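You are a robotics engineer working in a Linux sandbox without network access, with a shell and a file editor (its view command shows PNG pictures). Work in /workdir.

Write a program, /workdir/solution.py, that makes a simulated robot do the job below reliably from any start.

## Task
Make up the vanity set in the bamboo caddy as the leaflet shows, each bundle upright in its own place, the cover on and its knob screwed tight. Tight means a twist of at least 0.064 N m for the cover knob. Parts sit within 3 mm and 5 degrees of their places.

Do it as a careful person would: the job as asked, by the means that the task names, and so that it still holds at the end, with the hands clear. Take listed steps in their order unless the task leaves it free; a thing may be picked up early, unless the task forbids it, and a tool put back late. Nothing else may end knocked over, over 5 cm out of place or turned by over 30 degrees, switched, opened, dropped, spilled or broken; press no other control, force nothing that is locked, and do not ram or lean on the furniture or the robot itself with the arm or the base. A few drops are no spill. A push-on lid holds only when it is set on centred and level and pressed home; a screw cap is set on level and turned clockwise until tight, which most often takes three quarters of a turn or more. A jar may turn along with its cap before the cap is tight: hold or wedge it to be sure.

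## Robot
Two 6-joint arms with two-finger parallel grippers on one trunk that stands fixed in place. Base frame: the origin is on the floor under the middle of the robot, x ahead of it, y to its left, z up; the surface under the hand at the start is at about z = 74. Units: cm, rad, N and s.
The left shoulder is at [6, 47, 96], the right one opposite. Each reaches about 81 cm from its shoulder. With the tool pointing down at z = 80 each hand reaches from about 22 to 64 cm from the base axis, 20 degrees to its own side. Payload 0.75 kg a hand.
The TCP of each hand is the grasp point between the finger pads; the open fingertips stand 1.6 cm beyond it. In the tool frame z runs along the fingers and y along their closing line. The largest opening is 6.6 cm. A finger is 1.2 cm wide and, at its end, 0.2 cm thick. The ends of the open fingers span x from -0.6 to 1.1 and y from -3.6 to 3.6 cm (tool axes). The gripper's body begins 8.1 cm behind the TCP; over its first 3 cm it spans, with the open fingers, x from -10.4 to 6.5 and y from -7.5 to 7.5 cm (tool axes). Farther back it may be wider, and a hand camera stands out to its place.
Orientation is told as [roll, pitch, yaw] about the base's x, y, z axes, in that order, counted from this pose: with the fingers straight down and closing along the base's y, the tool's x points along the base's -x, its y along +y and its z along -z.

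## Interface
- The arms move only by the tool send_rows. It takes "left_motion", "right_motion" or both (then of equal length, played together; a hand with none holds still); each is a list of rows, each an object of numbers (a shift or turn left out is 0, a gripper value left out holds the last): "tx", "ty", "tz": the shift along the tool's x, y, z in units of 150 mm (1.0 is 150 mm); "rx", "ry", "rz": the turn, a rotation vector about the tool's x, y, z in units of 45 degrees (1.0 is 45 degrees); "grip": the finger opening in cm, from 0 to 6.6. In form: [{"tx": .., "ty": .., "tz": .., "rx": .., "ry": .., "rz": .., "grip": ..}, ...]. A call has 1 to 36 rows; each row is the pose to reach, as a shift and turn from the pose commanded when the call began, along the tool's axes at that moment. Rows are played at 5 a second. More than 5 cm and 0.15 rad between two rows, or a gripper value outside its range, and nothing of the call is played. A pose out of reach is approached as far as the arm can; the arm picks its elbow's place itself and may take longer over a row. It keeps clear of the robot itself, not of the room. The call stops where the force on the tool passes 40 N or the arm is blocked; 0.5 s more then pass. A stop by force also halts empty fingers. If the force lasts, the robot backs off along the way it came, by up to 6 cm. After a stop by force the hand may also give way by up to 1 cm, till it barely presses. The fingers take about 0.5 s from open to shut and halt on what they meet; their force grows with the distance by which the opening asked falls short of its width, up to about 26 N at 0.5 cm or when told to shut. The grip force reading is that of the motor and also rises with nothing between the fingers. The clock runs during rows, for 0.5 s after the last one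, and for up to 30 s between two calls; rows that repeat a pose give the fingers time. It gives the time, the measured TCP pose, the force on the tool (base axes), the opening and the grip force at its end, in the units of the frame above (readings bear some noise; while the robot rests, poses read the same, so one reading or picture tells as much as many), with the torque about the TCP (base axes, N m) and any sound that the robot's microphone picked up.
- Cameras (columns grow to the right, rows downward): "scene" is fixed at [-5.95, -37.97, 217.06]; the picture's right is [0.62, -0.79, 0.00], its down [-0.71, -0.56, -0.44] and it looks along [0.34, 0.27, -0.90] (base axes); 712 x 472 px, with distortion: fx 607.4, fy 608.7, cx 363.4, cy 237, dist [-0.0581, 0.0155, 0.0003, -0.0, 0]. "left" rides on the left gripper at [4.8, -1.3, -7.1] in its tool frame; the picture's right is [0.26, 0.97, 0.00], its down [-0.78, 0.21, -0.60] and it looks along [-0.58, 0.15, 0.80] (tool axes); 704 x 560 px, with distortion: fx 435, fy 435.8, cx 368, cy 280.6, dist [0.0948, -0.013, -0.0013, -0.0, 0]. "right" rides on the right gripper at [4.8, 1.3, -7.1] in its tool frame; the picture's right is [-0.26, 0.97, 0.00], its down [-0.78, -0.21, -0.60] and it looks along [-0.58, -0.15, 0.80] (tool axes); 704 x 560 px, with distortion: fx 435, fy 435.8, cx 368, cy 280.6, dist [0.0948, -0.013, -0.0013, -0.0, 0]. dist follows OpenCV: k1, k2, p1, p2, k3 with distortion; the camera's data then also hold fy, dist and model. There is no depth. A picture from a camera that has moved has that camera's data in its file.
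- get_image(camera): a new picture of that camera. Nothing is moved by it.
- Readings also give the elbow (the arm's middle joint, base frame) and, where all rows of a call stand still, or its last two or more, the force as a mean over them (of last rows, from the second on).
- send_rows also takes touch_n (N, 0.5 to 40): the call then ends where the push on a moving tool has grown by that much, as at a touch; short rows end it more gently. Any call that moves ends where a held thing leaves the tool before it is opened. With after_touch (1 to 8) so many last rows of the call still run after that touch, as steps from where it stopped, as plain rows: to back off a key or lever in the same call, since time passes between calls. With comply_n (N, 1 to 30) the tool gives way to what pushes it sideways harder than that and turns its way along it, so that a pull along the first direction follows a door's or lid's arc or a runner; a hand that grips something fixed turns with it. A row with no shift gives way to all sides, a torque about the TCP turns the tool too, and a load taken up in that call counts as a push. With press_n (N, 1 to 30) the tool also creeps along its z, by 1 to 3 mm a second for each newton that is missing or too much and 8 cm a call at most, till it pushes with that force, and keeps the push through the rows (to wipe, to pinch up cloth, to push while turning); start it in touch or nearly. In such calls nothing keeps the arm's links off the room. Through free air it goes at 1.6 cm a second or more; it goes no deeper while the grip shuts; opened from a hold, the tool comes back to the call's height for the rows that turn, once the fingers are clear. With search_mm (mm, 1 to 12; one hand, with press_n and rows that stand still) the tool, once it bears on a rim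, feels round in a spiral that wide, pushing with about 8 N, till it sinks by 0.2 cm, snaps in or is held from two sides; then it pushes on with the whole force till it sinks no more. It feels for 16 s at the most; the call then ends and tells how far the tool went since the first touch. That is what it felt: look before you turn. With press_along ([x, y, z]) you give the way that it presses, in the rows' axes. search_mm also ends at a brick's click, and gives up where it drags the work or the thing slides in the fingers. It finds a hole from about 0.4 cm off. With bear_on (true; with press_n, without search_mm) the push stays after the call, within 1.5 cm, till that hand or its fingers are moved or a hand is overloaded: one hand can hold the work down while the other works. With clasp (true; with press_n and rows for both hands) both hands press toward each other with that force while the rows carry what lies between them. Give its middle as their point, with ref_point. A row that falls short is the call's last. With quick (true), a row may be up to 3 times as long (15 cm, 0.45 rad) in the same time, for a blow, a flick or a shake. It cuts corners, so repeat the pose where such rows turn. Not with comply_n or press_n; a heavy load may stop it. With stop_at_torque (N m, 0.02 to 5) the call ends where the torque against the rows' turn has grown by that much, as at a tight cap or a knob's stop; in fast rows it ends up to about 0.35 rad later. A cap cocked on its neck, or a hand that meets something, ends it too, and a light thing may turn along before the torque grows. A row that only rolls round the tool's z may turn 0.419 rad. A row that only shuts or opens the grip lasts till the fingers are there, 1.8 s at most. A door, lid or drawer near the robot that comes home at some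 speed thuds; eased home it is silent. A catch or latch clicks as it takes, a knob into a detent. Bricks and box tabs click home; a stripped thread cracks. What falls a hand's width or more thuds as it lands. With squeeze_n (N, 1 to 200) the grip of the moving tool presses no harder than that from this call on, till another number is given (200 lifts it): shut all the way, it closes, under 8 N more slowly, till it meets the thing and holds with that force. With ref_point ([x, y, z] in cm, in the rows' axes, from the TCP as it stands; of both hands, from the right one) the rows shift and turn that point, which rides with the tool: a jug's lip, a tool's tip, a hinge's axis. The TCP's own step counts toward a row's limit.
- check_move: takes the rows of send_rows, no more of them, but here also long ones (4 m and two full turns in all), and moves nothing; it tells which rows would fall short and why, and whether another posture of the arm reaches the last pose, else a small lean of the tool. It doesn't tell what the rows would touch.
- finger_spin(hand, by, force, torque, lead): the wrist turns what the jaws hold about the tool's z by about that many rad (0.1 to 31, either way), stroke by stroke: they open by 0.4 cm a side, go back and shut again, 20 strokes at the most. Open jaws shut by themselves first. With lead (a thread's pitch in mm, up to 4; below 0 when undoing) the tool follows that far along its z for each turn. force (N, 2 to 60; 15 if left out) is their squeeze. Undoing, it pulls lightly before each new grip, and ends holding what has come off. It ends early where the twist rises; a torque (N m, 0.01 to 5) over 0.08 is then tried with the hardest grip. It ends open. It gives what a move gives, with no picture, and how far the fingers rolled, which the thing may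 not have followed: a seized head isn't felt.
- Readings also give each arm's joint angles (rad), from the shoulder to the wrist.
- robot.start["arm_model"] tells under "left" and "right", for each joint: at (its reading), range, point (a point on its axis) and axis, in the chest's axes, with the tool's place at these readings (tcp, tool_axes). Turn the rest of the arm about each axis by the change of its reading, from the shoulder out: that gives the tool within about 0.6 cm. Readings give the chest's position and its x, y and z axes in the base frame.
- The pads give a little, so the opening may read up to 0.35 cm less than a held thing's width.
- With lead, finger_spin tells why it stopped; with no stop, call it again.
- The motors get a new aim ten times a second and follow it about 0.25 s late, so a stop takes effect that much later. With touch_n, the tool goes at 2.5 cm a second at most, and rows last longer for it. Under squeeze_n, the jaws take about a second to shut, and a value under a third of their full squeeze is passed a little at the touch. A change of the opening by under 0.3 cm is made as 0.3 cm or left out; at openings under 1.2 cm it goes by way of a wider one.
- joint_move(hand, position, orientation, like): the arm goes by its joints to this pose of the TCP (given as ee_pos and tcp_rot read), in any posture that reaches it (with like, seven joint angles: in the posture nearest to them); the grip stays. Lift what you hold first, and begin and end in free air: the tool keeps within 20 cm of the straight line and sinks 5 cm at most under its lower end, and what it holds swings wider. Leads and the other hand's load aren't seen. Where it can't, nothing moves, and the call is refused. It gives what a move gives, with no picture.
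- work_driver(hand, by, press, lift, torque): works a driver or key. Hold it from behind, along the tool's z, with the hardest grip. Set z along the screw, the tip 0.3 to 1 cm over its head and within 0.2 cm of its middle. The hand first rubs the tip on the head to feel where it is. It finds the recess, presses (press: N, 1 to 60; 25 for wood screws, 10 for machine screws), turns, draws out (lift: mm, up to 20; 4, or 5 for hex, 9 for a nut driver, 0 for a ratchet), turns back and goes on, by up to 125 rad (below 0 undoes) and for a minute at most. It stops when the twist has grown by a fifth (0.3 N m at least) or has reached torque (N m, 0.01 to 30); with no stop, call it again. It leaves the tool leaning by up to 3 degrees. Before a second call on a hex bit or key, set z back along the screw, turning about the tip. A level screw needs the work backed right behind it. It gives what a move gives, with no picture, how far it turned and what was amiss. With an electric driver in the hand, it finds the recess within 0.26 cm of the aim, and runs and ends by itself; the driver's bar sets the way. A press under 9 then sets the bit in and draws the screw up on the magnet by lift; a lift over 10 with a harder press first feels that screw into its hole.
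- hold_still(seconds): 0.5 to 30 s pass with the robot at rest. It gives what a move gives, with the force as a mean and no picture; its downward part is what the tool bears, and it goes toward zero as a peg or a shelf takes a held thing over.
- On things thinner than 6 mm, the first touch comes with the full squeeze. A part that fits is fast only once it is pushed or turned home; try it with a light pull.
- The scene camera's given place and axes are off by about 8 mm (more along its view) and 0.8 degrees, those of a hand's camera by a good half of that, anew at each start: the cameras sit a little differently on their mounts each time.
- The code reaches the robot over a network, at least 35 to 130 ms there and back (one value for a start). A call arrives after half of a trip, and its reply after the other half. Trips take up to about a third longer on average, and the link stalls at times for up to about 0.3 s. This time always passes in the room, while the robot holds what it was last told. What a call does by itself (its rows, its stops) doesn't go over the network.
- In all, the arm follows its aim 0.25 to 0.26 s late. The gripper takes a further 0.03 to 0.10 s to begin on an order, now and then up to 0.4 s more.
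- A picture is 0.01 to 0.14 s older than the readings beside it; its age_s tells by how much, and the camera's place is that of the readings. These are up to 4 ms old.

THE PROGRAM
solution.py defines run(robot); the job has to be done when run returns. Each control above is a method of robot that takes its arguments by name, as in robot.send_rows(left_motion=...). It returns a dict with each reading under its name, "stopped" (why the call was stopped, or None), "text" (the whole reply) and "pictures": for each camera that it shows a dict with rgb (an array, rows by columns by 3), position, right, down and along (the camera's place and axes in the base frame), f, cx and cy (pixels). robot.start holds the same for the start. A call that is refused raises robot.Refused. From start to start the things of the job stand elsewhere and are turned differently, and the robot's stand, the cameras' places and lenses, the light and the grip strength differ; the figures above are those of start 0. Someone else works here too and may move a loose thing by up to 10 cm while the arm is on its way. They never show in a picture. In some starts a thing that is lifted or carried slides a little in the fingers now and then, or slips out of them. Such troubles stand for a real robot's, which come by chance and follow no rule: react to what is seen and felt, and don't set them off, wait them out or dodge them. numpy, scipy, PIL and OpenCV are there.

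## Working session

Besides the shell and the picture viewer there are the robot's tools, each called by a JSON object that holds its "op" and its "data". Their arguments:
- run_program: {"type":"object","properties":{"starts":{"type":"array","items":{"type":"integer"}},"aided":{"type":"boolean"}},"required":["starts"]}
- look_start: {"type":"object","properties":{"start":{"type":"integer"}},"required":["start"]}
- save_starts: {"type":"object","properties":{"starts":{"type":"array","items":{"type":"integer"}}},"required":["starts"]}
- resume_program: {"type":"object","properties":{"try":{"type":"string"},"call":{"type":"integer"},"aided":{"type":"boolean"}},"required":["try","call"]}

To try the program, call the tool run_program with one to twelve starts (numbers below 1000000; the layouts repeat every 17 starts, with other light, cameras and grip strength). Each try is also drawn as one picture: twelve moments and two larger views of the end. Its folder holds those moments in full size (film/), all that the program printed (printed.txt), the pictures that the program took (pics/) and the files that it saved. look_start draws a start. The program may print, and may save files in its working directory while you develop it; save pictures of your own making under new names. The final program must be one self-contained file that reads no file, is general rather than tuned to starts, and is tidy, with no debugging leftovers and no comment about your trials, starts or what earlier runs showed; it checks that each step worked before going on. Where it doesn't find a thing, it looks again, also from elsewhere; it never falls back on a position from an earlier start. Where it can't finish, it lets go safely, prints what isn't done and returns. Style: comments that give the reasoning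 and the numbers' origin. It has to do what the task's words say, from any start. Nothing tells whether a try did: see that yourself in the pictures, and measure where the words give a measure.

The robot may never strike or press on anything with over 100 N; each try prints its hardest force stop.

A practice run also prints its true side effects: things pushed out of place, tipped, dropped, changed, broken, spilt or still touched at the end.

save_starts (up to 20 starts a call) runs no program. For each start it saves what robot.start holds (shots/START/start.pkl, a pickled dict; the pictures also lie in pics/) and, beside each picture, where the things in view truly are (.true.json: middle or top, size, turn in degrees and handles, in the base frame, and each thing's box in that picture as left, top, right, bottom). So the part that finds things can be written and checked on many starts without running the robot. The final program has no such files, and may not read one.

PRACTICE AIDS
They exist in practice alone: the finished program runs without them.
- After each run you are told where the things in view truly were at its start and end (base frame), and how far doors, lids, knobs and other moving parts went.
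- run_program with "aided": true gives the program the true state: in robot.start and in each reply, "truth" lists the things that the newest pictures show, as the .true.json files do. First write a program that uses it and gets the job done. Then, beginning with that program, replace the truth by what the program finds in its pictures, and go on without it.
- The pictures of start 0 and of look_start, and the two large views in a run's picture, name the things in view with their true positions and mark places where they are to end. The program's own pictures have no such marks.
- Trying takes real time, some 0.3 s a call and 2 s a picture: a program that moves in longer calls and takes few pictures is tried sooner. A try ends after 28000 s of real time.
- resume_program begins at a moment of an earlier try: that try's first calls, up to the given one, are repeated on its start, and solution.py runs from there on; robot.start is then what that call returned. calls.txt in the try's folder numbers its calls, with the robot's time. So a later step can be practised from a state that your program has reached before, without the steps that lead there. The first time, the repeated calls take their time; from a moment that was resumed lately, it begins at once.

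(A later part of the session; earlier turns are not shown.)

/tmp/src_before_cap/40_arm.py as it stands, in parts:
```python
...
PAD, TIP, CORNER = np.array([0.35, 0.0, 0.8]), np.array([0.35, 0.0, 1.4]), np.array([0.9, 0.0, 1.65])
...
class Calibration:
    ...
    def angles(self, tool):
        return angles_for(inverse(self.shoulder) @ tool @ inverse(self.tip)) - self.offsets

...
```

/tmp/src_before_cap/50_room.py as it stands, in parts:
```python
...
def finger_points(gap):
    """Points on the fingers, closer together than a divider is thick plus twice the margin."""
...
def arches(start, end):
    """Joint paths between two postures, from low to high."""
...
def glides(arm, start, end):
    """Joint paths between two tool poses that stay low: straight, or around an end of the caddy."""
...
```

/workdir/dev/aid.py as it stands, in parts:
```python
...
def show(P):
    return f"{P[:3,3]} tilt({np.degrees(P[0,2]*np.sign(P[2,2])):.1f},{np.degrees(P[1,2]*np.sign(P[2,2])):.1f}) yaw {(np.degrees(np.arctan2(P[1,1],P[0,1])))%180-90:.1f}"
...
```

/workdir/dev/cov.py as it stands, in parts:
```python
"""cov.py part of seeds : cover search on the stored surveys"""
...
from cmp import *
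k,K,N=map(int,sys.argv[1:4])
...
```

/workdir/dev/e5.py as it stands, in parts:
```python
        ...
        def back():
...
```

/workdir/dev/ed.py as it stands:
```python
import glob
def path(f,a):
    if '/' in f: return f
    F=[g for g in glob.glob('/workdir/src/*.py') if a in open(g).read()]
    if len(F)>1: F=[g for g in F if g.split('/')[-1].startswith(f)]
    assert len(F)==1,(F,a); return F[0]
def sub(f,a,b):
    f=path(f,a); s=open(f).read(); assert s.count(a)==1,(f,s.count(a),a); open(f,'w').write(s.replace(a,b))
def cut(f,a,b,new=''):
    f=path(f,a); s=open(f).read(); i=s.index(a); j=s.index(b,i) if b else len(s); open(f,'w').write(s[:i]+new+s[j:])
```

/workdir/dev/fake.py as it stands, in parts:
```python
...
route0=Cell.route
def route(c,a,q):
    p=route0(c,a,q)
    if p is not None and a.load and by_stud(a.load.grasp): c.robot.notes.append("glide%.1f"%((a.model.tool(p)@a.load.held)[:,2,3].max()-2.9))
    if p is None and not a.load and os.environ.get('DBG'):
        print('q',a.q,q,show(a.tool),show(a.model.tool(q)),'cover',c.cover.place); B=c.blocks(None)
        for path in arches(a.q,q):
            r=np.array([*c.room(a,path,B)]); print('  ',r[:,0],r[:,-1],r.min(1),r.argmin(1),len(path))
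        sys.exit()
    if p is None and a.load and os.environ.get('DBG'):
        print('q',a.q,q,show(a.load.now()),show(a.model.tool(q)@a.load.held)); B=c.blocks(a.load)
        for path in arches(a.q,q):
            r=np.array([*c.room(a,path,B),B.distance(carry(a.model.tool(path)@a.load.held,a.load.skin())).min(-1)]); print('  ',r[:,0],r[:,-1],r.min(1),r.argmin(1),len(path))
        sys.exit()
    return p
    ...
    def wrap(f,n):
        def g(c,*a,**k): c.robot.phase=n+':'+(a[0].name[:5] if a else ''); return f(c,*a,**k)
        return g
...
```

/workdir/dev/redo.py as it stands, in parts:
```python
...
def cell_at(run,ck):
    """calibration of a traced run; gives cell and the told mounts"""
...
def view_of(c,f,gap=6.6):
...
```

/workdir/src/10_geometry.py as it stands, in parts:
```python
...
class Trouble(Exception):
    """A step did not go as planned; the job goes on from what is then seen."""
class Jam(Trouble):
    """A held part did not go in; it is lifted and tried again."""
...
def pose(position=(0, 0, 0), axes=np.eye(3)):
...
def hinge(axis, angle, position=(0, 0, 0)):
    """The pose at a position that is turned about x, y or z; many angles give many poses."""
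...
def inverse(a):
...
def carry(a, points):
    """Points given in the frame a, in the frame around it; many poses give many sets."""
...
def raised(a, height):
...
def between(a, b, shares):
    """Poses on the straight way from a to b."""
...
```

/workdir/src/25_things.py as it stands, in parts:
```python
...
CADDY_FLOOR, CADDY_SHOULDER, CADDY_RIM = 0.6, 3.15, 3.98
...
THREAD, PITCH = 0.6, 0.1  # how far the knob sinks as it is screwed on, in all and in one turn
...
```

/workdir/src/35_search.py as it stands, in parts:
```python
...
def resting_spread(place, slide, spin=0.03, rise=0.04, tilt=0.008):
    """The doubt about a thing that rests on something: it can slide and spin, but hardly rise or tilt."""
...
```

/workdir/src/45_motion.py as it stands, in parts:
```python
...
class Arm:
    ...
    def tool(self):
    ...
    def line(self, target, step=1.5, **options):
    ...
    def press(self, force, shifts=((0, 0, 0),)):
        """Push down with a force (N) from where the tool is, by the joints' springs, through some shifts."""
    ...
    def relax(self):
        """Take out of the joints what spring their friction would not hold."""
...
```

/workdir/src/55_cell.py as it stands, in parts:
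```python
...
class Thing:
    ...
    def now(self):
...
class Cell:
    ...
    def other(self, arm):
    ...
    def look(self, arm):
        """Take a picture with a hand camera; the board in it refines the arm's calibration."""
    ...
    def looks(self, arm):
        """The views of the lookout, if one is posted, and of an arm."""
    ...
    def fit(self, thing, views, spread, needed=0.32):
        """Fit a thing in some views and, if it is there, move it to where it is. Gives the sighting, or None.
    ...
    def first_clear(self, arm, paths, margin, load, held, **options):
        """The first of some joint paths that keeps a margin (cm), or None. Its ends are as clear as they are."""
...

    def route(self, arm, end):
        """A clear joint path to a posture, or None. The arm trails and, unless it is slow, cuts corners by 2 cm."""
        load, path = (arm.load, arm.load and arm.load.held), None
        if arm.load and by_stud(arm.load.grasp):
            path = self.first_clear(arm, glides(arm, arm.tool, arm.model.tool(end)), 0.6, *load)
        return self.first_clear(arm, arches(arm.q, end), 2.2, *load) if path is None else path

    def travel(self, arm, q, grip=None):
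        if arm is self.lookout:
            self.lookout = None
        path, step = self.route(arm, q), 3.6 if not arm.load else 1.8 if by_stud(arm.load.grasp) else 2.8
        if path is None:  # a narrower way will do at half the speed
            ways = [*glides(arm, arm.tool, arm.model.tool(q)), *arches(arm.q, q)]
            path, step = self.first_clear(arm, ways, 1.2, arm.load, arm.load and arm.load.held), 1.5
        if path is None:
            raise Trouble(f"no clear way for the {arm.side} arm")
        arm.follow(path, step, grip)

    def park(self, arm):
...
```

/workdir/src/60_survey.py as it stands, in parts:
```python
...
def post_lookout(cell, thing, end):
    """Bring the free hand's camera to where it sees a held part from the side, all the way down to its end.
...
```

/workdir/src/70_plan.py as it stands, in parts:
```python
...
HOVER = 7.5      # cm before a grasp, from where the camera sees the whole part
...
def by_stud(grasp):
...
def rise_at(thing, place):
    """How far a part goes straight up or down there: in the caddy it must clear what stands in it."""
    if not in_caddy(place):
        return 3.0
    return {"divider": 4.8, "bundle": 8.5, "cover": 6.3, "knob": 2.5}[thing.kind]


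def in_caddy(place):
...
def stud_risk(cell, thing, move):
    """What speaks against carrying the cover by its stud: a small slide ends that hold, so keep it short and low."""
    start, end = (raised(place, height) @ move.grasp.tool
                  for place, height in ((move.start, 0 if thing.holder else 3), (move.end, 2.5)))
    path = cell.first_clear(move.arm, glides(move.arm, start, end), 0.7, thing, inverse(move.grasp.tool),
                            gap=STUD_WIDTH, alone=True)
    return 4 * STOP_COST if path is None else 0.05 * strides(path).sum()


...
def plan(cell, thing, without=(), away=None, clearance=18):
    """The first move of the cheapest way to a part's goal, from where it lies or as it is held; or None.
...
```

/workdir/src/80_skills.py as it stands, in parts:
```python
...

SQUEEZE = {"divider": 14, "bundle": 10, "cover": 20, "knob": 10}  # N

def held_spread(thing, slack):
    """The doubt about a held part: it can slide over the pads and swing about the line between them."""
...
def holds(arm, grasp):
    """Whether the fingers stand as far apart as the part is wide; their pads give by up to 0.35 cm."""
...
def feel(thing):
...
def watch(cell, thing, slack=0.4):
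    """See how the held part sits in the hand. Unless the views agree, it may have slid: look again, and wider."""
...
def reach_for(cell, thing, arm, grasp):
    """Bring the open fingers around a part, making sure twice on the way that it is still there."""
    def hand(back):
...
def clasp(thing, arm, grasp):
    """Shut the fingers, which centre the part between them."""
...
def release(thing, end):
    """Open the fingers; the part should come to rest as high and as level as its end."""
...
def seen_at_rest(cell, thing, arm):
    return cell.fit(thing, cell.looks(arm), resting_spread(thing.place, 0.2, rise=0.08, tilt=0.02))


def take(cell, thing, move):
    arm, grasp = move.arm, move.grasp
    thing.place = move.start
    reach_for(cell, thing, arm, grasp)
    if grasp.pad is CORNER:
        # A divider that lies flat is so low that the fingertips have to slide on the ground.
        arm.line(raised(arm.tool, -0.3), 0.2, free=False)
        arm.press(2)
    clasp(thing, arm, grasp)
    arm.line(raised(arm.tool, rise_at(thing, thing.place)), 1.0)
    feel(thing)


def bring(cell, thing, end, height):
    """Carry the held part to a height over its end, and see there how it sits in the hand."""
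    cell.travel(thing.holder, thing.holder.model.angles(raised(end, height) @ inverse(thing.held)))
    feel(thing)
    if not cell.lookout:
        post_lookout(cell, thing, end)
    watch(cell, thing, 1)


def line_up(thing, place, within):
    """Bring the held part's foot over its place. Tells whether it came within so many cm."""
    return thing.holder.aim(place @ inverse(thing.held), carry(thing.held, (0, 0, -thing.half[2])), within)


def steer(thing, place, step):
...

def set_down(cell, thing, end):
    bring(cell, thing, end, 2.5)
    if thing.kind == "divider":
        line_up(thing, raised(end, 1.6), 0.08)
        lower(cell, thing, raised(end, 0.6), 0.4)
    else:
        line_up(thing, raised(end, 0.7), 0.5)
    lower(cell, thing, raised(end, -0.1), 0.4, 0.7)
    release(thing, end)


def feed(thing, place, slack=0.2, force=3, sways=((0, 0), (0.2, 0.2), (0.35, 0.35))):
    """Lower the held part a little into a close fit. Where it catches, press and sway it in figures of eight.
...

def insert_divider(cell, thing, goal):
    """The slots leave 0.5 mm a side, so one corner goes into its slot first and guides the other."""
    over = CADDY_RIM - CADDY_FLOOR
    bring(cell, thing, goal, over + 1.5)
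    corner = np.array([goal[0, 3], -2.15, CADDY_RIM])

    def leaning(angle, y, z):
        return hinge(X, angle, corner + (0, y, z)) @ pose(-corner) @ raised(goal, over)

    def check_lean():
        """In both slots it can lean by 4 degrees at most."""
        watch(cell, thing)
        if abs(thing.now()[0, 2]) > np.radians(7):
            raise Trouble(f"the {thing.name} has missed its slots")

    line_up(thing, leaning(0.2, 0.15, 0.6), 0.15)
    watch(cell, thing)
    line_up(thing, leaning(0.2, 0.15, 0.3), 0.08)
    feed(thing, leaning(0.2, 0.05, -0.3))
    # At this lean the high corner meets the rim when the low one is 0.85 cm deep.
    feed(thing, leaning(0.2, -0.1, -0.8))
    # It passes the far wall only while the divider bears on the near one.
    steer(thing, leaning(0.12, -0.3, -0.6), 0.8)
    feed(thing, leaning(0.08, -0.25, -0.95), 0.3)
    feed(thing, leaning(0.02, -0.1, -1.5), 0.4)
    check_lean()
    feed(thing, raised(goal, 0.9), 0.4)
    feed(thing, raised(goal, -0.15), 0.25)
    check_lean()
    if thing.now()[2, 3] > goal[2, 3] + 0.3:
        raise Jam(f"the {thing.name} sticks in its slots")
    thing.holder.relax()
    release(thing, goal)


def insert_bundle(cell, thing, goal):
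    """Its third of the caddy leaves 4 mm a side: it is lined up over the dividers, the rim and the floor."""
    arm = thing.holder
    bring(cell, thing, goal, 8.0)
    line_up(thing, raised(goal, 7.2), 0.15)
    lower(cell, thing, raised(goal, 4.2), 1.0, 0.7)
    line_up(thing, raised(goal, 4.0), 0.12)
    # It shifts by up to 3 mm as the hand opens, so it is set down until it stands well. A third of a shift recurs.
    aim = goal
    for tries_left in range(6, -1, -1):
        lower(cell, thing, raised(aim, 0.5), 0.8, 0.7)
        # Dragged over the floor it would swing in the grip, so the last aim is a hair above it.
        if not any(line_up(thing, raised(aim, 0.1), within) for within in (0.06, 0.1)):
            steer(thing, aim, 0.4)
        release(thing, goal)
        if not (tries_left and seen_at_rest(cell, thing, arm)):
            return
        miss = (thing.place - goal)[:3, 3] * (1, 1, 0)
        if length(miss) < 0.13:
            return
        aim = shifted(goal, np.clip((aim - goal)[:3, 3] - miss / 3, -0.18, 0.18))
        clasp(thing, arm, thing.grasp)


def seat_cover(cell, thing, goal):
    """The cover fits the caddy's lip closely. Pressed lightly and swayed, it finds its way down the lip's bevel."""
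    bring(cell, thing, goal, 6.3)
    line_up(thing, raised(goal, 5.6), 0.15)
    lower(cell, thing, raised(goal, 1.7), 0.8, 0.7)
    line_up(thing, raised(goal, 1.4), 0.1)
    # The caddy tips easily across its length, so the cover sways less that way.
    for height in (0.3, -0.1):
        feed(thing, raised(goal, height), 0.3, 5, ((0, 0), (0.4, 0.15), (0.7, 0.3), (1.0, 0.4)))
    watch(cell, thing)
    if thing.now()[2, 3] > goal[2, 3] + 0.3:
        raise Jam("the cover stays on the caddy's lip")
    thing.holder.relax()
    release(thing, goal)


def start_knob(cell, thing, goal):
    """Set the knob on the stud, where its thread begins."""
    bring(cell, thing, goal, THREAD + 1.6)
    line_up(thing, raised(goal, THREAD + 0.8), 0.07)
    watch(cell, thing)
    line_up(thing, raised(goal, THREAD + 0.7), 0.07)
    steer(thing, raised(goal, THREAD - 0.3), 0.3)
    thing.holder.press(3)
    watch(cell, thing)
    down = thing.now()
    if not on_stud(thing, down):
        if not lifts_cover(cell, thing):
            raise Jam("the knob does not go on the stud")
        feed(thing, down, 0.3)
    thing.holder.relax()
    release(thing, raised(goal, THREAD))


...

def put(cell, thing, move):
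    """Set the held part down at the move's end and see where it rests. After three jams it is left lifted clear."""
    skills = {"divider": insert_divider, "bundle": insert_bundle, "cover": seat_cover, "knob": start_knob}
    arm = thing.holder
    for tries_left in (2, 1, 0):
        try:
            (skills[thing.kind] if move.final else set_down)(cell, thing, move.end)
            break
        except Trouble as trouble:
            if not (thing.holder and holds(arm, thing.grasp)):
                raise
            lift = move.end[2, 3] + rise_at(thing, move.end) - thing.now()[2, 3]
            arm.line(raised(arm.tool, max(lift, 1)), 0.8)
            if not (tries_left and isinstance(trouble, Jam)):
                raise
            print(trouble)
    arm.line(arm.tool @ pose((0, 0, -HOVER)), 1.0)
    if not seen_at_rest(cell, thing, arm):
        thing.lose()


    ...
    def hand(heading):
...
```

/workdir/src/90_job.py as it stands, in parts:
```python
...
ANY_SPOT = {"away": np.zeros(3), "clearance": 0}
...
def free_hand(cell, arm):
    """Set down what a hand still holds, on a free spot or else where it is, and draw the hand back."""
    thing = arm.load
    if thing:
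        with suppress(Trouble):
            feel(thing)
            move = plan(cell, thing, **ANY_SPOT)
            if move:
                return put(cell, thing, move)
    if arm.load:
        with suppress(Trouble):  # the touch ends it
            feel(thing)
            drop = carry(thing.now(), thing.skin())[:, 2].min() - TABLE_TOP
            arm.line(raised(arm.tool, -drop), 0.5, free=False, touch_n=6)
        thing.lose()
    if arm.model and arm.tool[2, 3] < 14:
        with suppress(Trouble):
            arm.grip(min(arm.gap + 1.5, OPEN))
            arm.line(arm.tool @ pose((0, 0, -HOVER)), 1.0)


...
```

```bash
cd /workdir && export OMP_NUM_THREADS=1 OPENBLAS_NUM_THREADS=1 && cat /tmp/b.txt; python3 dev/slot2.py 05; sed -n '335,356p' runs/053_start170054/calls.txt | cut -c1-220; cat runs/055_start170054/printed.txt | cut -c1-1500
```

```text
050_start170013 . .
050_start170015 . .
050_start170017 . .
050_start170019 . .
runs/050_start170013/log.txt no steer !! the right divider catches
050_start170014 r 96 [-2.42 -2.36  0.15  0.16 -0.    3.88  3.41  1.    0.    0.11] 
050_start170015 r 64 [-2.42 -2.31 -0.04 -0.33 -0.2   4.24  4.27  2.    0.    0.  ] JAM
050_start170017 r 61 [-2.27 -2.26  0.13  0.03  0.    4.06  3.81  0.    1.    0.09] 
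050_start170025 r 102 [-2.21 -2.05  0.24  0.09 -0.1   3.96  3.86  3.    0.    0.  ] JAM
051_start170028 r 108 [-2.64 -2.52 -0.01 -0.14 -0.    3.94  3.72  0.    2.    1.71] JAM
runs/051_start170029/log.txt no steer !! stopped in row 5 (right hand): the held thing left the tool; the commanded pose is now the measured one
051_start170042 r 89 [-2.18 -2.17  0.26  0.02 -0.1   4.07  3.96  3.    0.    0.  ] JAM
054_start170060 r 55 [-2.18 -2.12  0.27  0.18  0.2   4.02  3.88  4.    0.    0.  ] JAM
59
53
[-2.26 -2.25  0.12  0.09 -0.13  4.01  3.54  0.    0.02  0.12]
[0.06 0.05 0.1  0.09 0.21 0.11 0.11 0.   0.14 0.08]
335 601.3 s send_rows
336 601.4 s get_image
337 601.6 s get_image
338 603.9 s send_rows
339 608.0 s send_rows
340 608.1 s get_image
341 608.3 s get_image
342 610.6 s send_rows
343 611.8 s send_rows
344 613.2 s send_rows
345 613.3 s get_image
346 613.4 s get_image
347 615.1 s send_rows
348 618.3 s send_rows
349 618.4 s get_image
350 618.6 s get_image
351 622.9 s send_rows
352 626.6 s send_rows
353 626.7 s get_image
354 630.9 s send_rows
355 634.9 s send_rows
356 635.0 s get_image
{'left_ee_pos': [55.45, 1.78, 80.33], 'left_tcp_rot': [-0.061, 0.606, 1.538], 'left_force': [0.0, 0.0, 0.2], 'left_wrist_torque': [-0.03, -0.08, -0.03], 'left_finger_gap': 5.78, 'left_gripper_force': 20.3, 'left_joint angles': [0.607, 1.152, 0.0, 0.621, 0.546, 1.026, 1.958], 'left_elbow': [30.49, 30.02, 102.68], "left joints allow a turn about the tool's z of": [4.887, -1.047]}
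scene divider [43.3, 3.5, 78.8] 0 -87.0
scene divider [43.6, -1.5, 78.8] 0 -87.0
scene pink swab bundle [43.2, 6.0, 79.2] 0 62.0
scene blue banded pad stack [43.5, 1.0, 78.9] 0 21.0
scene black swab bundle [43.8, -4.0, 79.2] 0 -99.0
scene clear cover [55.8, 1.6, 78.4] 1 -87.0
scene cover knob [31.9, -15.0, 76.2] 0 95.0
scene vanity set kitting board [44.4, 1.0, 75.2] 0 -87.0
scene bamboo caddy [43.5, 0.9, 76.9] 0 -87.0
scene vanity set leaflet [76.2, 1.3, 87.3] 0 -75.0
left divider [43.3, 3.5, 78.8] 0 -87.0
left divider [43.6, -1.5, 78.8] 0 -87.0
left pink swab bundle [43.2, 6.0, 79.2] 0 62.0
left blue banded pad stack [43.5, 1.0, 78.9] 0 21.0
left black swab bundle [43.8, -4.0, 79.2] 0 -99.0
left clear cover [55.8, 1.6, 78.4] 1 -87.0
left cover knob [31.9, -15.0, 76.2] 0 95.0
left vanity set kitting board [44.4, 1.0, 75.2] 0 -87.0
left bamboo caddy [43.5, 0.9, 76.9] 0 -87.0
left vanity set leaflet [76.2, 1.3, 87.3] 0 -75.0
```

View /workdir/runs/055_start170054/pics/350_left.png

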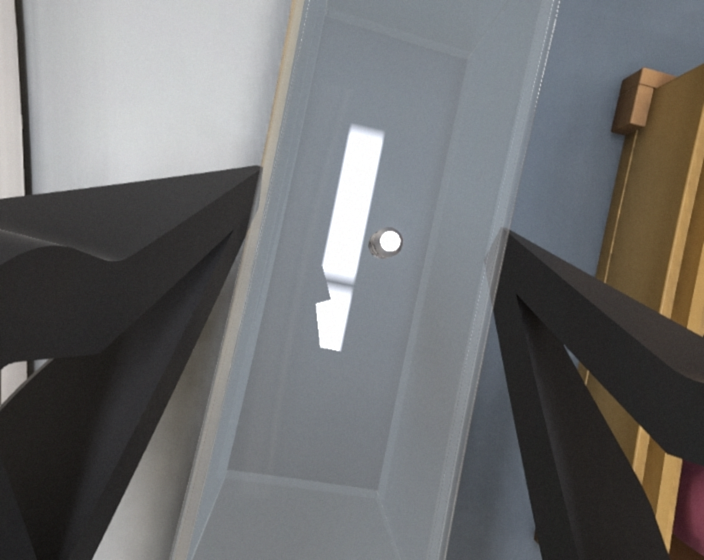

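```bash
cd /workdir && export OMP_NUM_THREADS=1 OPENBLAS_NUM_THREADS=1 && cat > dev/t16.py <<'E'
from redo import *
c=cell_at('054_start170054','at34')
for t in c.things[:5]: t.place=t.goal
B=inverse(hinge(Z,np.radians(-87),(43.5,.9,74.9)))
P=B@hinge(Z,np.radians(-87),(55.8,1.6,77.9)); t=c.cover; t.place=P
v=view_of(c,'/workdir/runs/055_start170054/pics/350_left.png',5.78); a=c.arms[0]; print(v.on_board,show(P))
t.holder=a; a.load=t; t.grasp=t.grasps[0]
for up in (0,1,2,3):
  for s in range(4):
    c.rng=np.random.default_rng(s)
    t.held=inverse(a.tool)@raised(P,up); t0=time.time()
    r=c.fit(t,[v],held_spread(t,.4)+resting_spread(t.now(),0,0,1.3,0))
    print(up,show(t.now()),r and (round(r.support,2),round(r.share,2),r.agreed),[round(x.merit,1) for x in c.all_fits],[round(x.share,2) for x in c.all_fits],round(time.time()-t0,1))
E
cd dev; python3 t16.py
```

```text
True [-0.06 12.32  3.  ] tilt(0.0,0.0) yaw 0.0
0 [ 0.05 12.38  3.13] tilt(-0.6,-0.5) yaw -0.1 (np.float32(0.55), np.float64(0.65), True) [np.float64(27.0), np.float64(25.0)] [np.float64(0.65), np.float64(0.65)] 0.1
0 [ 0.05 12.38  3.13] tilt(-0.6,-0.5) yaw -0.1 (np.float32(0.55), np.float64(0.65), True) [np.float64(27.0), np.float64(25.0)] [np.float64(0.65), np.float64(0.66)] 0.1
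0 [ 0.05 12.38  3.13] tilt(-0.6,-0.5) yaw -0.1 (np.float32(0.55), np.float64(0.65), True) [np.float64(27.0), np.float64(25.0)] [np.float64(0.65), np.float64(0.65)] 0.1
0 [ 0.05 12.38  3.13] tilt(-0.6,-0.5) yaw -0.1 (np.float32(0.55), np.float64(0.65), True) [np.float64(27.0), np.float64(25.0)] [np.float64(0.65), np.float64(0.65)] 0.1
1 [ 0.03 12.39  3.14] tilt(-0.3,-0.7) yaw -0.2 (np.float32(0.45), np.float64(0.67), True) [np.float64(14.3), np.float64(21.7)] [np.float64(0.2), np.float64(0.67)] 0.1
1 [ 0.03 12.39  3.13] tilt(-0.3,-0.7) yaw -0.2 (np.float32(0.45), np.float64(0.67), True) [np.float64(14.3), np.float64(21.6)] [np.float64(0.2), np.float64(0.67)] 0.1
1 [ 0.03 12.38  3.13] tilt(-0.5,-0.6) yaw -0.1 (np.float32(0.45), np.float64(0.65), True) [np.float64(14.3), np.float64(21.5)] [np.float64(0.2), np.float64(0.65)] 0.1
1 [-0.02 12.4   3.18] tilt(0.7,-0.7) yaw -0.8 (np.float32(0.45), np.float64(0.71), True) [np.float64(14.3), np.float64(22.0)] [np.float64(0.2), np.float64(0.71)] 0.1
2 [-0.07 12.35  3.11] tilt(1.1,0.5) yaw -1.0 (np.float64(0.36), np.float64(0.69), True) [np.float64(10.6), np.float64(16.4)] [np.float64(0.27), np.float64(0.69)] 0.1
2 [-0.06 12.39  3.27] tilt(0.5,1.7) yaw -0.7 (np.float64(0.36), np.float64(0.69), True) [np.float64(10.6), np.float64(14.8)] [np.float64(0.27), np.float64(0.69)] 0.1
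2 [-0.07 12.35  3.11] tilt(0.9,0.4) yaw -0.9 (np.float64(0.34), np.float64(0.65), True) [np.float64(10.6), np.float64(15.8)] [np.float64(0.27), np.float64(0.65)] 0.1
2 [-0.07 12.35  3.11] tilt(1.0,0.5) yaw -0.9 (np.float64(0.34), np.float64(0.65), True) [np.float64(10.6), np.float64(15.8)] [np.float64(0.27), np.float64(0.65)] 0.1
3 [-0.03 12.35  2.89] tilt(0.6,2.1) yaw -0.7 (np.float64(0.42), np.float64(0.8), True) [np.float64(18.4), np.float64(14.7)] [np.float64(0.8), np.float64(0.73)] 0.1
3 [-0.03 12.35  2.89] tilt(0.6,2.1) yaw -0.7 (np.float64(0.42), np.float64(0.8), True) [np.float64(18.4), np.float64(14.9)] [np.float64(0.8), np.float64(0.71)] 0.1
3 [-0.03 12.35  2.89] tilt(0.6,2.1) yaw -0.7 (np.float64(0.42), np.float64(0.8), True) [np.float64(18.4), np.float64(14.8)] [np.float64(0.8), np.float64(0.74)] 0.1
3 [-0.03 12.35  2.89] tilt(0.6,2.1) yaw -0.7 (np.float64(0.42), np.float64(0.8), True) [np.float64(18.4), np.float64(14.9)] [np.float64(0.8), np.float64(0.72)] 0.1
```

```bash
cd /workdir && export OMP_NUM_THREADS=1 OPENBLAS_NUM_THREADS=1 && python3 - <<'E'
import sys; sys.path.insert(0,'dev')
from ed import *
sub('80','SQUEEZE = {"divider": 14,','SQUEEZE = {"divider": 22,')
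cut('80','def take(cell','def bring(','''def slide_of(cell, thing):
    """How far (cm) the held part has slid down in the fingers; 0 unless the hand's own camera shows it clearly."""
    held, place = thing.held, thing.now()
    sighting = cell.fit(thing, [cell.look(thing.holder)], held_spread(thing, 0.4) + resting_spread(place, 0, 0, 1.3, 0))
    if not (sighting and sighting.agreed and thing.now()[2, 3] < place[2, 3] - 0.5):
        thing.held = held
    return (place - thing.now())[2, 3]


def take(cell, thing, move):
    arm, grasp = move.arm, move.grasp
    thing.place = move.start
    reach_for(cell, thing, arm, grasp)
    if grasp.pad is CORNER:
        # A divider that lies flat is so low that the fingertips have to slide on the ground.
        arm.line(raised(arm.tool, -0.3), 0.2, free=False)
        arm.press(2)
    clasp(thing, arm, grasp)
    start = thing.now()
    arm.line(raised(arm.tool, rise_at(thing, start)), 1.0)
    feel(thing)
    slide = slide_of(cell, thing)
    # So long a slide leaves too little hold for a journey; on open ground the part can go straight back.
    if slide > 1.3 and thing.kind != "divider" and not in_caddy(start):
        steer(thing, raised(start, -0.1), 0.4)
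        release(thing, thing.place)
        raise Trouble(f"the {thing.name} slides in the fingers")
    if slide:
        arm.line(raised(arm.tool, slide), 1.0)


''')
cut('80','def insert_divider(','def insert_bundle(','''def insert_divider(cell, thing, goal):
    """The slots leave 0.5 mm a side, so one corner goes into its slot first and guides the other."""
    over, corner = CADDY_RIM - CADDY_FLOOR, np.array([goal[0, 3], -2.15, CADDY_RIM])

    def leaning(angle, y, z):
        return hinge(X, angle, corner + (0, y, z)) @ pose(-corner) @ raised(goal, over)

    def check(place, slack):
        """Where it catches, it may slide in the fingers unfelt. In both slots it can lean by 4 degrees at most."""
        watch(cell, thing)
        if abs(thing.now()[0, 2]) > np.radians(7):
            raise Trouble(f"the {thing.name} has missed its slots")
        if thing.now()[2, 3] > place[2, 3] + slack:
            raise Jam(f"the {thing.name} sticks")

    line_up(thing, leaning(0.2, 0.15, 0.6), 0.15)
    watch(cell, thing)
    line_up(thing, leaning(0.2, 0.15, 0.3), 0.08)
    feed(thing, leaning(0.2, 0.05, -0.3))
    # At this lean the high corner meets the rim when the low one is 0.85 cm deep.
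    feed(thing, leaning(0.2, -0.1, -0.8), sways=((0, 0), (0.2, 0.2)))
    # It passes the far wall only while the divider bears on the near one, which a sway would undo.
    steer(thing, leaning(0.12, -0.3, -0.6), 0.8)
    feed(thing, leaning(0.08, -0.25, -0.95), 0.3, sways=[(0, 0)])
    feed(thing, leaning(0.02, -0.1, -1.5), 0.4, sways=[(0, 0)])
    check(leaning(0, 0, -1.5), 0.7)
    # The fingertips have to stay over the rim. If it is held too low for that, it glides the rest of its way.
    tips = carry(goal @ inverse(thing.held), finger_points(thing.grasp.width))[:, 2].min()
    end = raised(goal, max(CADDY_RIM + 0.1 - tips, -0.15))
    feed(thing, between(thing.now(), end, [0.5])[0], 0.4)
    feed(thing, end, 0.25)
    check(end, 0.45)
    thing.holder.relax()
    release(thing, goal)


''')
sub('80','''    feed(thing, between(thing.now(), end, [0.5])[0], 0.4)
''','''    feed(thing, raised(end, (thing.now() - end)[2, 3] / 2), 0.4)
''')
sub('80','''def set_down(cell, thing, end):
    bring(cell, thing, end, 2.5)
''','''def set_down(cell, thing, end):
''')
sub('80','''    bring(cell, thing, goal, 8.0)
''','')
sub('80','''    bring(cell, thing, goal, 6.3)
''','')
sub('80','''    bring(cell, thing, goal, THREAD + 1.6)
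''','')
cut('80','def bring(','def line_up(','''def bring(cell, thing, end):
    """Carry the held part to over its end, and see there how it sits in the hand."""
    arm = thing.holder
    with suppress(Trouble):
        cell.park(cell.other(arm))
    cell.travel(arm, arm.model.angles(raised(end, rise_at(thing, end)) @ inverse(thing.held)))
    feel(thing)
    post_lookout(cell, thing, end)
    watch(cell, thing, 1)


''')
cut('80','def put(cell','    arm.line(arm.tool @ pose((0, 0, -HOVER)), 1.0)\n    if not seen_at_rest','''def put(cell, thing, detour):
    """Set the held part down on its way and see where it rests. After five jams it is left lifted clear."""
    skills = {"divider": insert_divider, "bundle": insert_bundle, "cover": seat_cover, "knob": start_knob}
    arm = thing.holder
    for tries_left in range(4, -1, -1):
        # It may sit in the hand otherwise than before, so where it goes is chosen anew.
        move = plan(cell, thing, **detour)
        if move is None:
            raise Trouble(f"the {thing.name} cannot be set down as it is held")
        bring(cell, thing, move.end)
        try:
            (skills[thing.kind] if move.final else set_down)(cell, thing, move.end)
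            break
        except Trouble as trouble:
            if not (thing.holder and holds(arm, thing.grasp)):
                raise
            lift = move.end[2, 3] + rise_at(thing, move.end) - thing.now()[2, 3]
            arm.line(raised(arm.tool, max(lift, 1)), 0.8)
            if not (tries_left and isinstance(trouble, Jam)):
                raise
            print(trouble)
            watch(cell, thing, 1)
''')
sub('70','''    return {"divider": 4.8, "bundle": 8.5, "cover": 6.3, "knob": 2.5}[thing.kind]''','''    return {"divider": 5.5, "bundle": 9.0, "cover": 8.0, "knob": 2.5}[thing.kind]''')
sub('70','''    """How far a part goes straight up or down there: in the caddy it must clear what stands in it."""''',
'''    """How far a part goes straight up or down there: it must clear what stands in the caddy, even after a slide."""''')
sub('70','''((move.start, 0 if thing.holder else 3), (move.end, 2.5)))''','''((move.start, 0 if thing.holder else 3), (move.end, 3)))''')
sub('90','''    take(cell, thing, move)
    # It may sit in the hand otherwise than planned, so where it goes is chosen anew.
    move = plan(cell, thing, **detour)
    if move is None:
        raise Trouble(f"the {thing.name} cannot be set down as it is held")
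    put(cell, thing, move)
''','''    take(cell, thing, move)
    put(cell, thing, detour)
''')
sub('90','''            move = plan(cell, thing, **ANY_SPOT)
            if move:
                return put(cell, thing, move)
''','''            return put(cell, thing, ANY_SPOT)
''')
sub('80','''    return cell.fit(thing, cell.looks(arm), resting_spread(thing.place, 0.2, rise=0.08, tilt=0.02))''',
'''    rise = 0.3 if thing.kind == "divider" else 0.08  # it alone can hang in its place
    return cell.fit(thing, cell.looks(arm), resting_spread(thing.place, 0.2, rise=rise, tilt=0.02))''')
cut('55','    def route(','    def travel(','''    def route(self, arm, end):
        """A clear joint path to a posture, or None. The arm trails and, unless it is slow, cuts corners by 2 cm."""
        load, path = (arm.load, arm.load and arm.load.held), None
        if arm.load and by_stud(arm.load.grasp):
            path = self.first_clear(arm, glides(arm, arm.tool, arm.model.tool(end)), 0.6, *load)
        elif arm.load:  # it may slide down on the way
            path = self.first_clear(arm, arches(arm.q, end), 3.5, *load)
        return self.first_clear(arm, arches(arm.q, end), 2.2, *load) if path is None else path

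''')
E
python3 dev/lint.py; cat /tmp/b.txt; grep -n -B2 -A14 "#10[3-9] " runs/051_start170028/log.txt | cut -c1-190 | head -60
```

```text
long 0
050_start170013 . .
050_start170015 . .
050_start170017 . .
050_start170019 . .
050_start170021 . .
050_start170026 . .
109-     #101 r n3 q2 1.18 lag[ -7  -2 -14  -6   4   2] F[0. 0. 1.] M0.01 gap 4.22 [ 2.43 -0.44  8.1 ] tilt(0.2,-11.7) yaw 0.0 
110-     #102 r n3 q2 1.18 lag[-7 -2 -9 -6  0 -5] F[1. 0. 0.] M0.07 gap 4.22 [ 2.55 -0.57  7.92] tilt(-0.0,-11.4) yaw 0.0 
111:     #103 r n4 q2 1.19 lag[ -7  -3 -13  -9   3   7] F[1. 1. 0.] M-0.04 gap 4.22 [ 2.47 -0.56  7.48] tilt(0.1,-11.7) yaw -0.1 
112:     #104 r n4 q2 1.20 lag[ -7  -6 -18  -8   2   9] F[1. 1. 6.] M-0.04 gap 4.22 [ 2.29 -0.56  7.36] tilt(0.4,-12.0) yaw -0.3 
113:     #105 r n3 q2 1.21 lag[ -3  -2 -25   4  -3   2] F[4. 4. 7.] M-0.08 gap 4.22 [ 2.59 -0.51  7.27] tilt(0.2,-12.3) yaw -0.3 
114:     #106 r n14 q2 1.22 lag[ -8  -6 -21   1   7  -1] F[ 0. -1.  5.] M0.01 gap 4.22 [ 2.99 -0.5   7.18] tilt(-0.4,-12.4) yaw -0.1 
115:     #107 r n14 q2 1.21 lag[ -5  -3 -22  -4  -4   5] F[3. 2. 6.] M0.03 gap 4.24 [ 2.8  -0.42  6.98] tilt(-1.0,-12.8) yaw -0.1 
116:     #108 r n10 q2 1.12 lag[ 7 -7 12 -6 -7  3] F[-5. -6.  1.] M-0.03 gap 4.22 [ 2.5  -0.84  6.95] tilt(0.1,-7.1) yaw 0.0 
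117:     #109 r n9 q2 1.05 lag[ 6 -4 -4 -3  8  5] F[-6. -6.  3.] M-0.01 gap 4.22 [ 2.37 -0.59  6.84] tilt(0.2,-4.5) yaw -0.0 
118-     #110 r n3 q2 1.05 lag[  2  -5 -21   5   3   1] F[-1.  0.  6.] M-0.04 gap 4.22 [ 2.6  -0.54  6.71] tilt(-0.4,-4.8) yaw 0.4 
119-     #111 r n10 q2 0.95 lag[ 9 -8 -9 -2  9  2] F[-6. -4.  6.] M0.01 gap 4.22 [ 2.1  -0.27  6.6 ] tilt(0.6,-1.3) yaw -0.0 
120-     #112 r n3 q2 0.96 lag[  1   0 -25   2   6   7] F[2. 1. 5.] M-0.03 gap 4.28 [ 2.76 -0.11  6.2 ] tilt(-0.5,-1.5) yaw 0.1 
121-v013 #114 right MISS0 B0.7 T56/0.34 B0.6 T118/0.01 d0.26/6 [ 2.76 -0.11  6.19] tilt(-0.5,-1.5) yaw 0.1 | true [ 2.29 -0.32  7.  ] tilt 18 yaw -2
122-v014 #116 right ok2 B0.7 T112/0.32 B0.6 T77/0.32 d0.92/17 [ 2.22 -0.07  6.93] tilt(16.1,0.7) yaw 0.2 | true [ 2.29 -0.32  7.  ] tilt 18 yaw -2
123-v015 #118 right ok2 B0.8 T110/0.35 B0.7 T78/0.35 d0.09/3 [ 2.21 -0.15  6.95] tilt(16.1,3.2) yaw 0.3 | true [ 2.29 -0.32  7.  ] tilt 18 yaw -2
124-     #119 r n32 q2 0.45 lag[  4  14 -55   7  29  -2] F[-6. -6.  6.] M0.05 gap 4.32 [ 1.58 -0.39  5.69] tilt(1.0,-0.2) yaw 0.7 
125-     #120 r n3 q2 0.53 lag[ -2  20 -37  -2  16   8] F[4. 2. 4.] M0.06 gap 4.32 [ 2.91 -0.1   4.63] tilt(-0.2,0.4) yaw 0.3 
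126-     #121 r n7 q2 0.48 lag[ -1  22 -41  -3  29  -4] F[-7. -8.  1.] M0.04 gap 4.24 [ 2.18 -0.23  3.68] tilt(-0.1,0.1) yaw 0.5 
127-WALK #121 cad2 z77.0 cover (78.3, 0)
128-v016 #123 right MISS0 B0.6 T20/0.00 B0.2 T59/0.03 d0.00/0 [ 2.18 -0.23  3.68] tilt(-0.1,0.1) yaw 0.5 | true [2.42 0.27 5.4 ] tilt 40 yaw -2
129-v017 #125 right ok2 B0.6 T109/0.48 B0.2 T42/0.05 d0.68/25 [ 1.53 -0.39  3.74] tilt(23.9,2.4) yaw 1.6 | true [2.42 0.27 5.4 ] tilt 40 yaw -2
130-v018 #127 right ok0 B0.6 T40/0.05 B0.3 T108/0.48 d0.02/0 [ 1.52 -0.39  3.72] tilt(24.0,2.4) yaw 1.7 | true [2.42 0.27 5.4 ] tilt 40 yaw -2
131-     #128 r n1 q2 0.46 lag[  0  25 -45  -5  31  -1] F[-6. -8.  1.] M0.08 gap 4.24 [ 1.5  -0.39  4.12] tilt(23.8,2.4) yaw 1.7 
```

```bash
cd /workdir && ls runs/053_start170061 runs/053_start170061/film; tail -60 runs/053_start170061/calls.txt | tr '\n' ';'
```

```text
runs/053_start170061:
calls.txt
film
film.png
pics
printed.txt
solution.py

runs/053_start170061/film:
00_0s.png
01_33s.png
02_83s.png
03_155s.png
04_223s.png
05_311s.png
06_393s.png
07_499s.png
08_640s.png
09_736s.png
10_765s.png
11_817s.png
329 689.5 s get_image;330 696.9 s send_rows;331 699.9 s send_rows;332 700.0 s get_image;333 702.8 s send_rows;334 702.9 s get_image;335 706.7 s send_rows;336 706.8 s get_image;337 710.0 s send_rows;338 710.1 s get_image;339 714.3 s send_rows;340 714.4 s get_image;341 720.8 s send_rows;342 720.9 s get_image;343 725.5 s send_rows;344 725.6 s get_image;345 730.8 s send_rows;346 735.8 s send_rows;347 738.6 s get_image;348 741.4 s send_rows;349 741.5 s get_image;350 744.0 s send_rows;351 746.9 s send_rows;352 747.7 s joint_move;353 747.8 s get_image;354 752.0 s send_rows;355 752.1 s get_image;356 756.4 s send_rows;357 756.5 s get_image;358 759.3 s send_rows;359 763.9 s send_rows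;360 764.7 s joint_move;361 764.9 s get_image;362 768.2 s send_rows;363 768.3 s get_image;364 771.7 s send_rows;365 771.8 s get_image;366 774.9 s send_rows;367 775.0 s get_image;368 776.2 s send_rows;369 780.4 s send_rows;370 781.2 s joint_move;371 781.4 s get_image;372 784.7 s send_rows;373 784.8 s get_image;374 789.2 s send_rows;375 789.3 s get_image;376 791.6 s send_rows;377 797.4 s send_rows;378 798.3 s joint_move;379 798.4 s get_image;380 802.5 s send_rows;381 802.7 s get_image;382 806.0 s send_rows;383 806.1 s get_image;384 810.0 s send_rows;385 810.1 s get_image;386 812.0 s send_rows;387 815.9 s send_rows;388 816.7 s joint_move;
```

```bash
cd /workdir && sed -i 's/def g(c,\*a,\*\*k): c.robot.phase/def g(c,*a,**k): c.robot.phase/' dev/fake.py && sleep 100; cat /tmp/b.txt; pgrep -af cov.py
```

```text
050_start170013 . .
050_start170015 . .
050_start170017 . .
050_start170019 . .
050_start170021 . .
050_start170026 . .
051_start170022 . .
051_start170024 . .
051_start170028 . (0.2 5 m0.41)
051_start170030 . .
051_start170033 . .
051_start170042 . .
```

```bash
cd /workdir && cat > solution.py <<'E'
def run(robot):
    print(robot.start["text"])
    raise SystemExit
E
echo
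```

```text
(no output)
```

{"op": "resume_program", "data": {"try": "053_start170061", "call": 350, "aided": true}}

```text
start 170061: the program ran to its end; ended at 744 s after 0 calls; force stops 0; side effects: none; picture: runs/057_start170061/film.png
truly, at the start (base frame, cm): divider middle [52.7, -23.9, 78.5], turned -95.0 degrees; divider middle [52.1, -29.9, 78.5], turned -95.0 degrees; pink swab bundle middle [47.6, 26.3, 75.8], turned 179.0 degrees; blue banded pad stack middle [59.7, 12.8, 78.3], turned -26.0 degrees; black swab bundle middle [42.9, 9.8, 78.6], turned -157.0 degrees; clear cover middle [62.8, -16.8, 78.3], turned -117.0 degrees; cover knob middle [35.7, -19.2, 76.2], turned -93.0 degrees; bamboo caddy middle [49.0, -8.5, 76.9], turned -95.0 degrees; vanity set kitting board middle [50.0, -8.6, 75.2], turned -95.0 degrees
truly, at the end (base frame, cm): divider middle [53.1, -22.4, 79.0], turned -95.0 degrees; divider middle [52.2, -29.9, 78.5], turned -95.0 degrees; pink swab bundle middle [47.6, 26.3, 75.8], turned 179.0 degrees; blue banded pad stack middle [59.7, 12.8, 78.3], turned -26.0 degrees; black swab bundle middle [43.0, 9.8, 78.6], turned -157.0 degrees; clear cover middle [62.8, -16.8, 78.3], turned -117.0 degrees; cover knob middle [35.7, -19.2, 76.2], turned -93.0 degrees
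time: 744.0
left_ee_pos: [28.12, 42.21, 102.97]
left_tcp_rot: [-0.001, 0.001, 0.004]
left_force: [3.4, -1.4, 0.6]
left_wrist_torque: [0.01, -0.04, -0.05]
left_finger_gap: 6.6
left_gripper_force: 0.0
left_joint angles: [0.211, -0.435, 0.0, 2.098, 0.002, 1.48, 0.215]
left_elbow: [-1.1, 48.5, 125.72]
right_ee_pos: [9.66, -43.75, 99.8]
right_tcp_rot: [0.107, 0.119, -0.197]
right_force: [0.6, 1.0, 1.7]
right_wrist_torque: [-0.04, -0.02, -0.02]
right_finger_gap: 6.6
right_gripper_force: 0.0
right_joint angles: [0.126, -1.1, 0.0, 2.517, 0.143, 1.803, 0.354]
right_elbow: [-17.8, -49.99, 114.9]
right hand out of reach, approached as far as the arm can: row 9 (row 9: the arm would meet the robot's body; short by 1.0 cm and 0.105 rad)
right joints allow a turn about the tool's z of: [0.0, -1.047]
chest position: [0.01, 0.0, 95.99]
chest axes: [[1.0, 0.0, 0.0], [0.0, 1.0, 0.0], [0.0, 0.0, 1.0]]
```

```bash
cd /workdir && export OMP_NUM_THREADS=1 OPENBLAS_NUM_THREADS=1 && cp dev/bak/solution_053.py solution.py; cat /tmp/b.txt | tail -3; ls runs/053_start170061/pics | grep png | tr '\n' ' '; ls runs/054_start170061/*.ck | head -3; cat dev/crops.py
```

```text
051_start170042 . .
054_start170054 . . . . . . . .
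054_start170061 . .
000_left.png 000_right.png 000_scene.png 004_scene.png 005_scene.png 007_left.png 010_left.png 012_left.png 015_left.png 017_left.png 020_left.png 023_left.png 029_right.png 031_right.png 034_right.png 036_right.png 039_right.png 041_right.png 044_right.png 049_right.png 051_right.png 061_left.png 062_right.png 065_left.png 066_right.png 088_left.png 089_right.png 096_left.png 097_right.png 098_left.png 099_right.png 103_left.png 104_right.png 106_left.png 107_right.png 122_left.png 123_right.png 132_left.png 133_right.png 135_left.png 136_right.png 148_left.png 149_right.png 158_left.png 159_right.png 160_left.png 161_right.png 162_left.png 163_right.png 167_left.png 168_right.png 172_left.png 173_right.png 179_left.png 180_right.png 183_left.png 184_right.png 185_left.png 186_right.png 187_left.png 188_right.png 193_left.png 194_right.png 202_scene.png 204_right.png 206_right.png 208_right.png 210_right.png 213_scene.png 215_left.png 217_left.png 219_left.png 221_left.png 224_left.png 226_left.png 228_left.png 231_right.png 234_right.png 236_right.png 238_right.png 240_right.png 242_right.png 245_right.png 247_scene.png 249_right.png 251_right.png 253_right.png 255_right.png 258_scene.png 260_left.png 262_left.png 264_left.png 266_left.png 269_left.png 271_left.png 273_left.png 276_right.png 278_right.png 281_right.png 283_right.png 285_right.png 287_right.png 289_right.png 291_scene.png 293_right.png 295_right.png 297_right.png 299_right.png 301_scene.png 303_left.png 305_left.png 307_left.png 309_left.png 311_left.png 313_left.png 316_left.png 319_right.png 321_right.png 323_right.png 325_right.png 327_right.png 330_right.png 332_right.png 335_scene.png 337_right.png 339_right.png 343_scene.png 345_right.png 347_right.png 349_right.png 351_right.png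 353_scene.png 355_left.png 357_left.png 359_left.png 361_left.png 363_left.png 365_left.png 367_left.png 371_right.png 373_right.png 375_right.png 377_right.png 379_right.png 381_right.png 383_right.png 387_scene.png 389_right.png 393_scene.png 395_right.png 397_right.png 401_scene.png 403_right.png 405_right.png 407_right.png 411_scene.png 413_right.png 415_right.png 419_scene.png 421_right.png 423_right.png 425_right.png runs/054_start170061/at120.ck
runs/054_start170061/at165.ck
runs/054_start170061/at187.ck
"""crops.py RUN x,y,z size cols numbers..."""
import sys,json,glob,cv2,numpy as np
run=sys.argv[1]; p=np.array(sys.argv[2].split(','),float); S=float(sys.argv[3]); cols=int(sys.argv[4]); ims=[]; W=1400//cols
for n in sys.argv[5:]:
    f=glob.glob(f'/workdir/runs/{run}/pics/{int(n):03d}_*.png')[0]; j=json.load(open(f[:-3]+'json')); im=cv2.imread(f)
    d=p-j['position']; z=d@j['along']; u=j['cx']+j['f']*(d@j['right'])/z; v=j['cy']+j['f']*(d@j['down'])/z; k=W/(S*j['f']/z)
    M=np.array([[-k,0,W/2+k*u],[0,-k,W/2+k*v]]); c=cv2.warpAffine((255*(im/255.)**.7).astype(np.uint8),M,(W,W),flags=cv2.INTER_CUBIC)
    cv2.putText(c,f.split('/')[-1][:5],(3,18),0,.6,(0,0,255),2); ims.append(c)
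ims+=[ims[0]*0]*(-len(ims)%cols)
cv2.imwrite('/tmp/s.png',np.vstack([np.hstack(ims[i:i+cols]) for i in range(0,len(ims),cols)]))
```

```bash
cd /workdir && python3 dev/crops.py 053_start170061 53,-23,78 16 3 202 204 206 208 210 234
```

```text
(no output)
```

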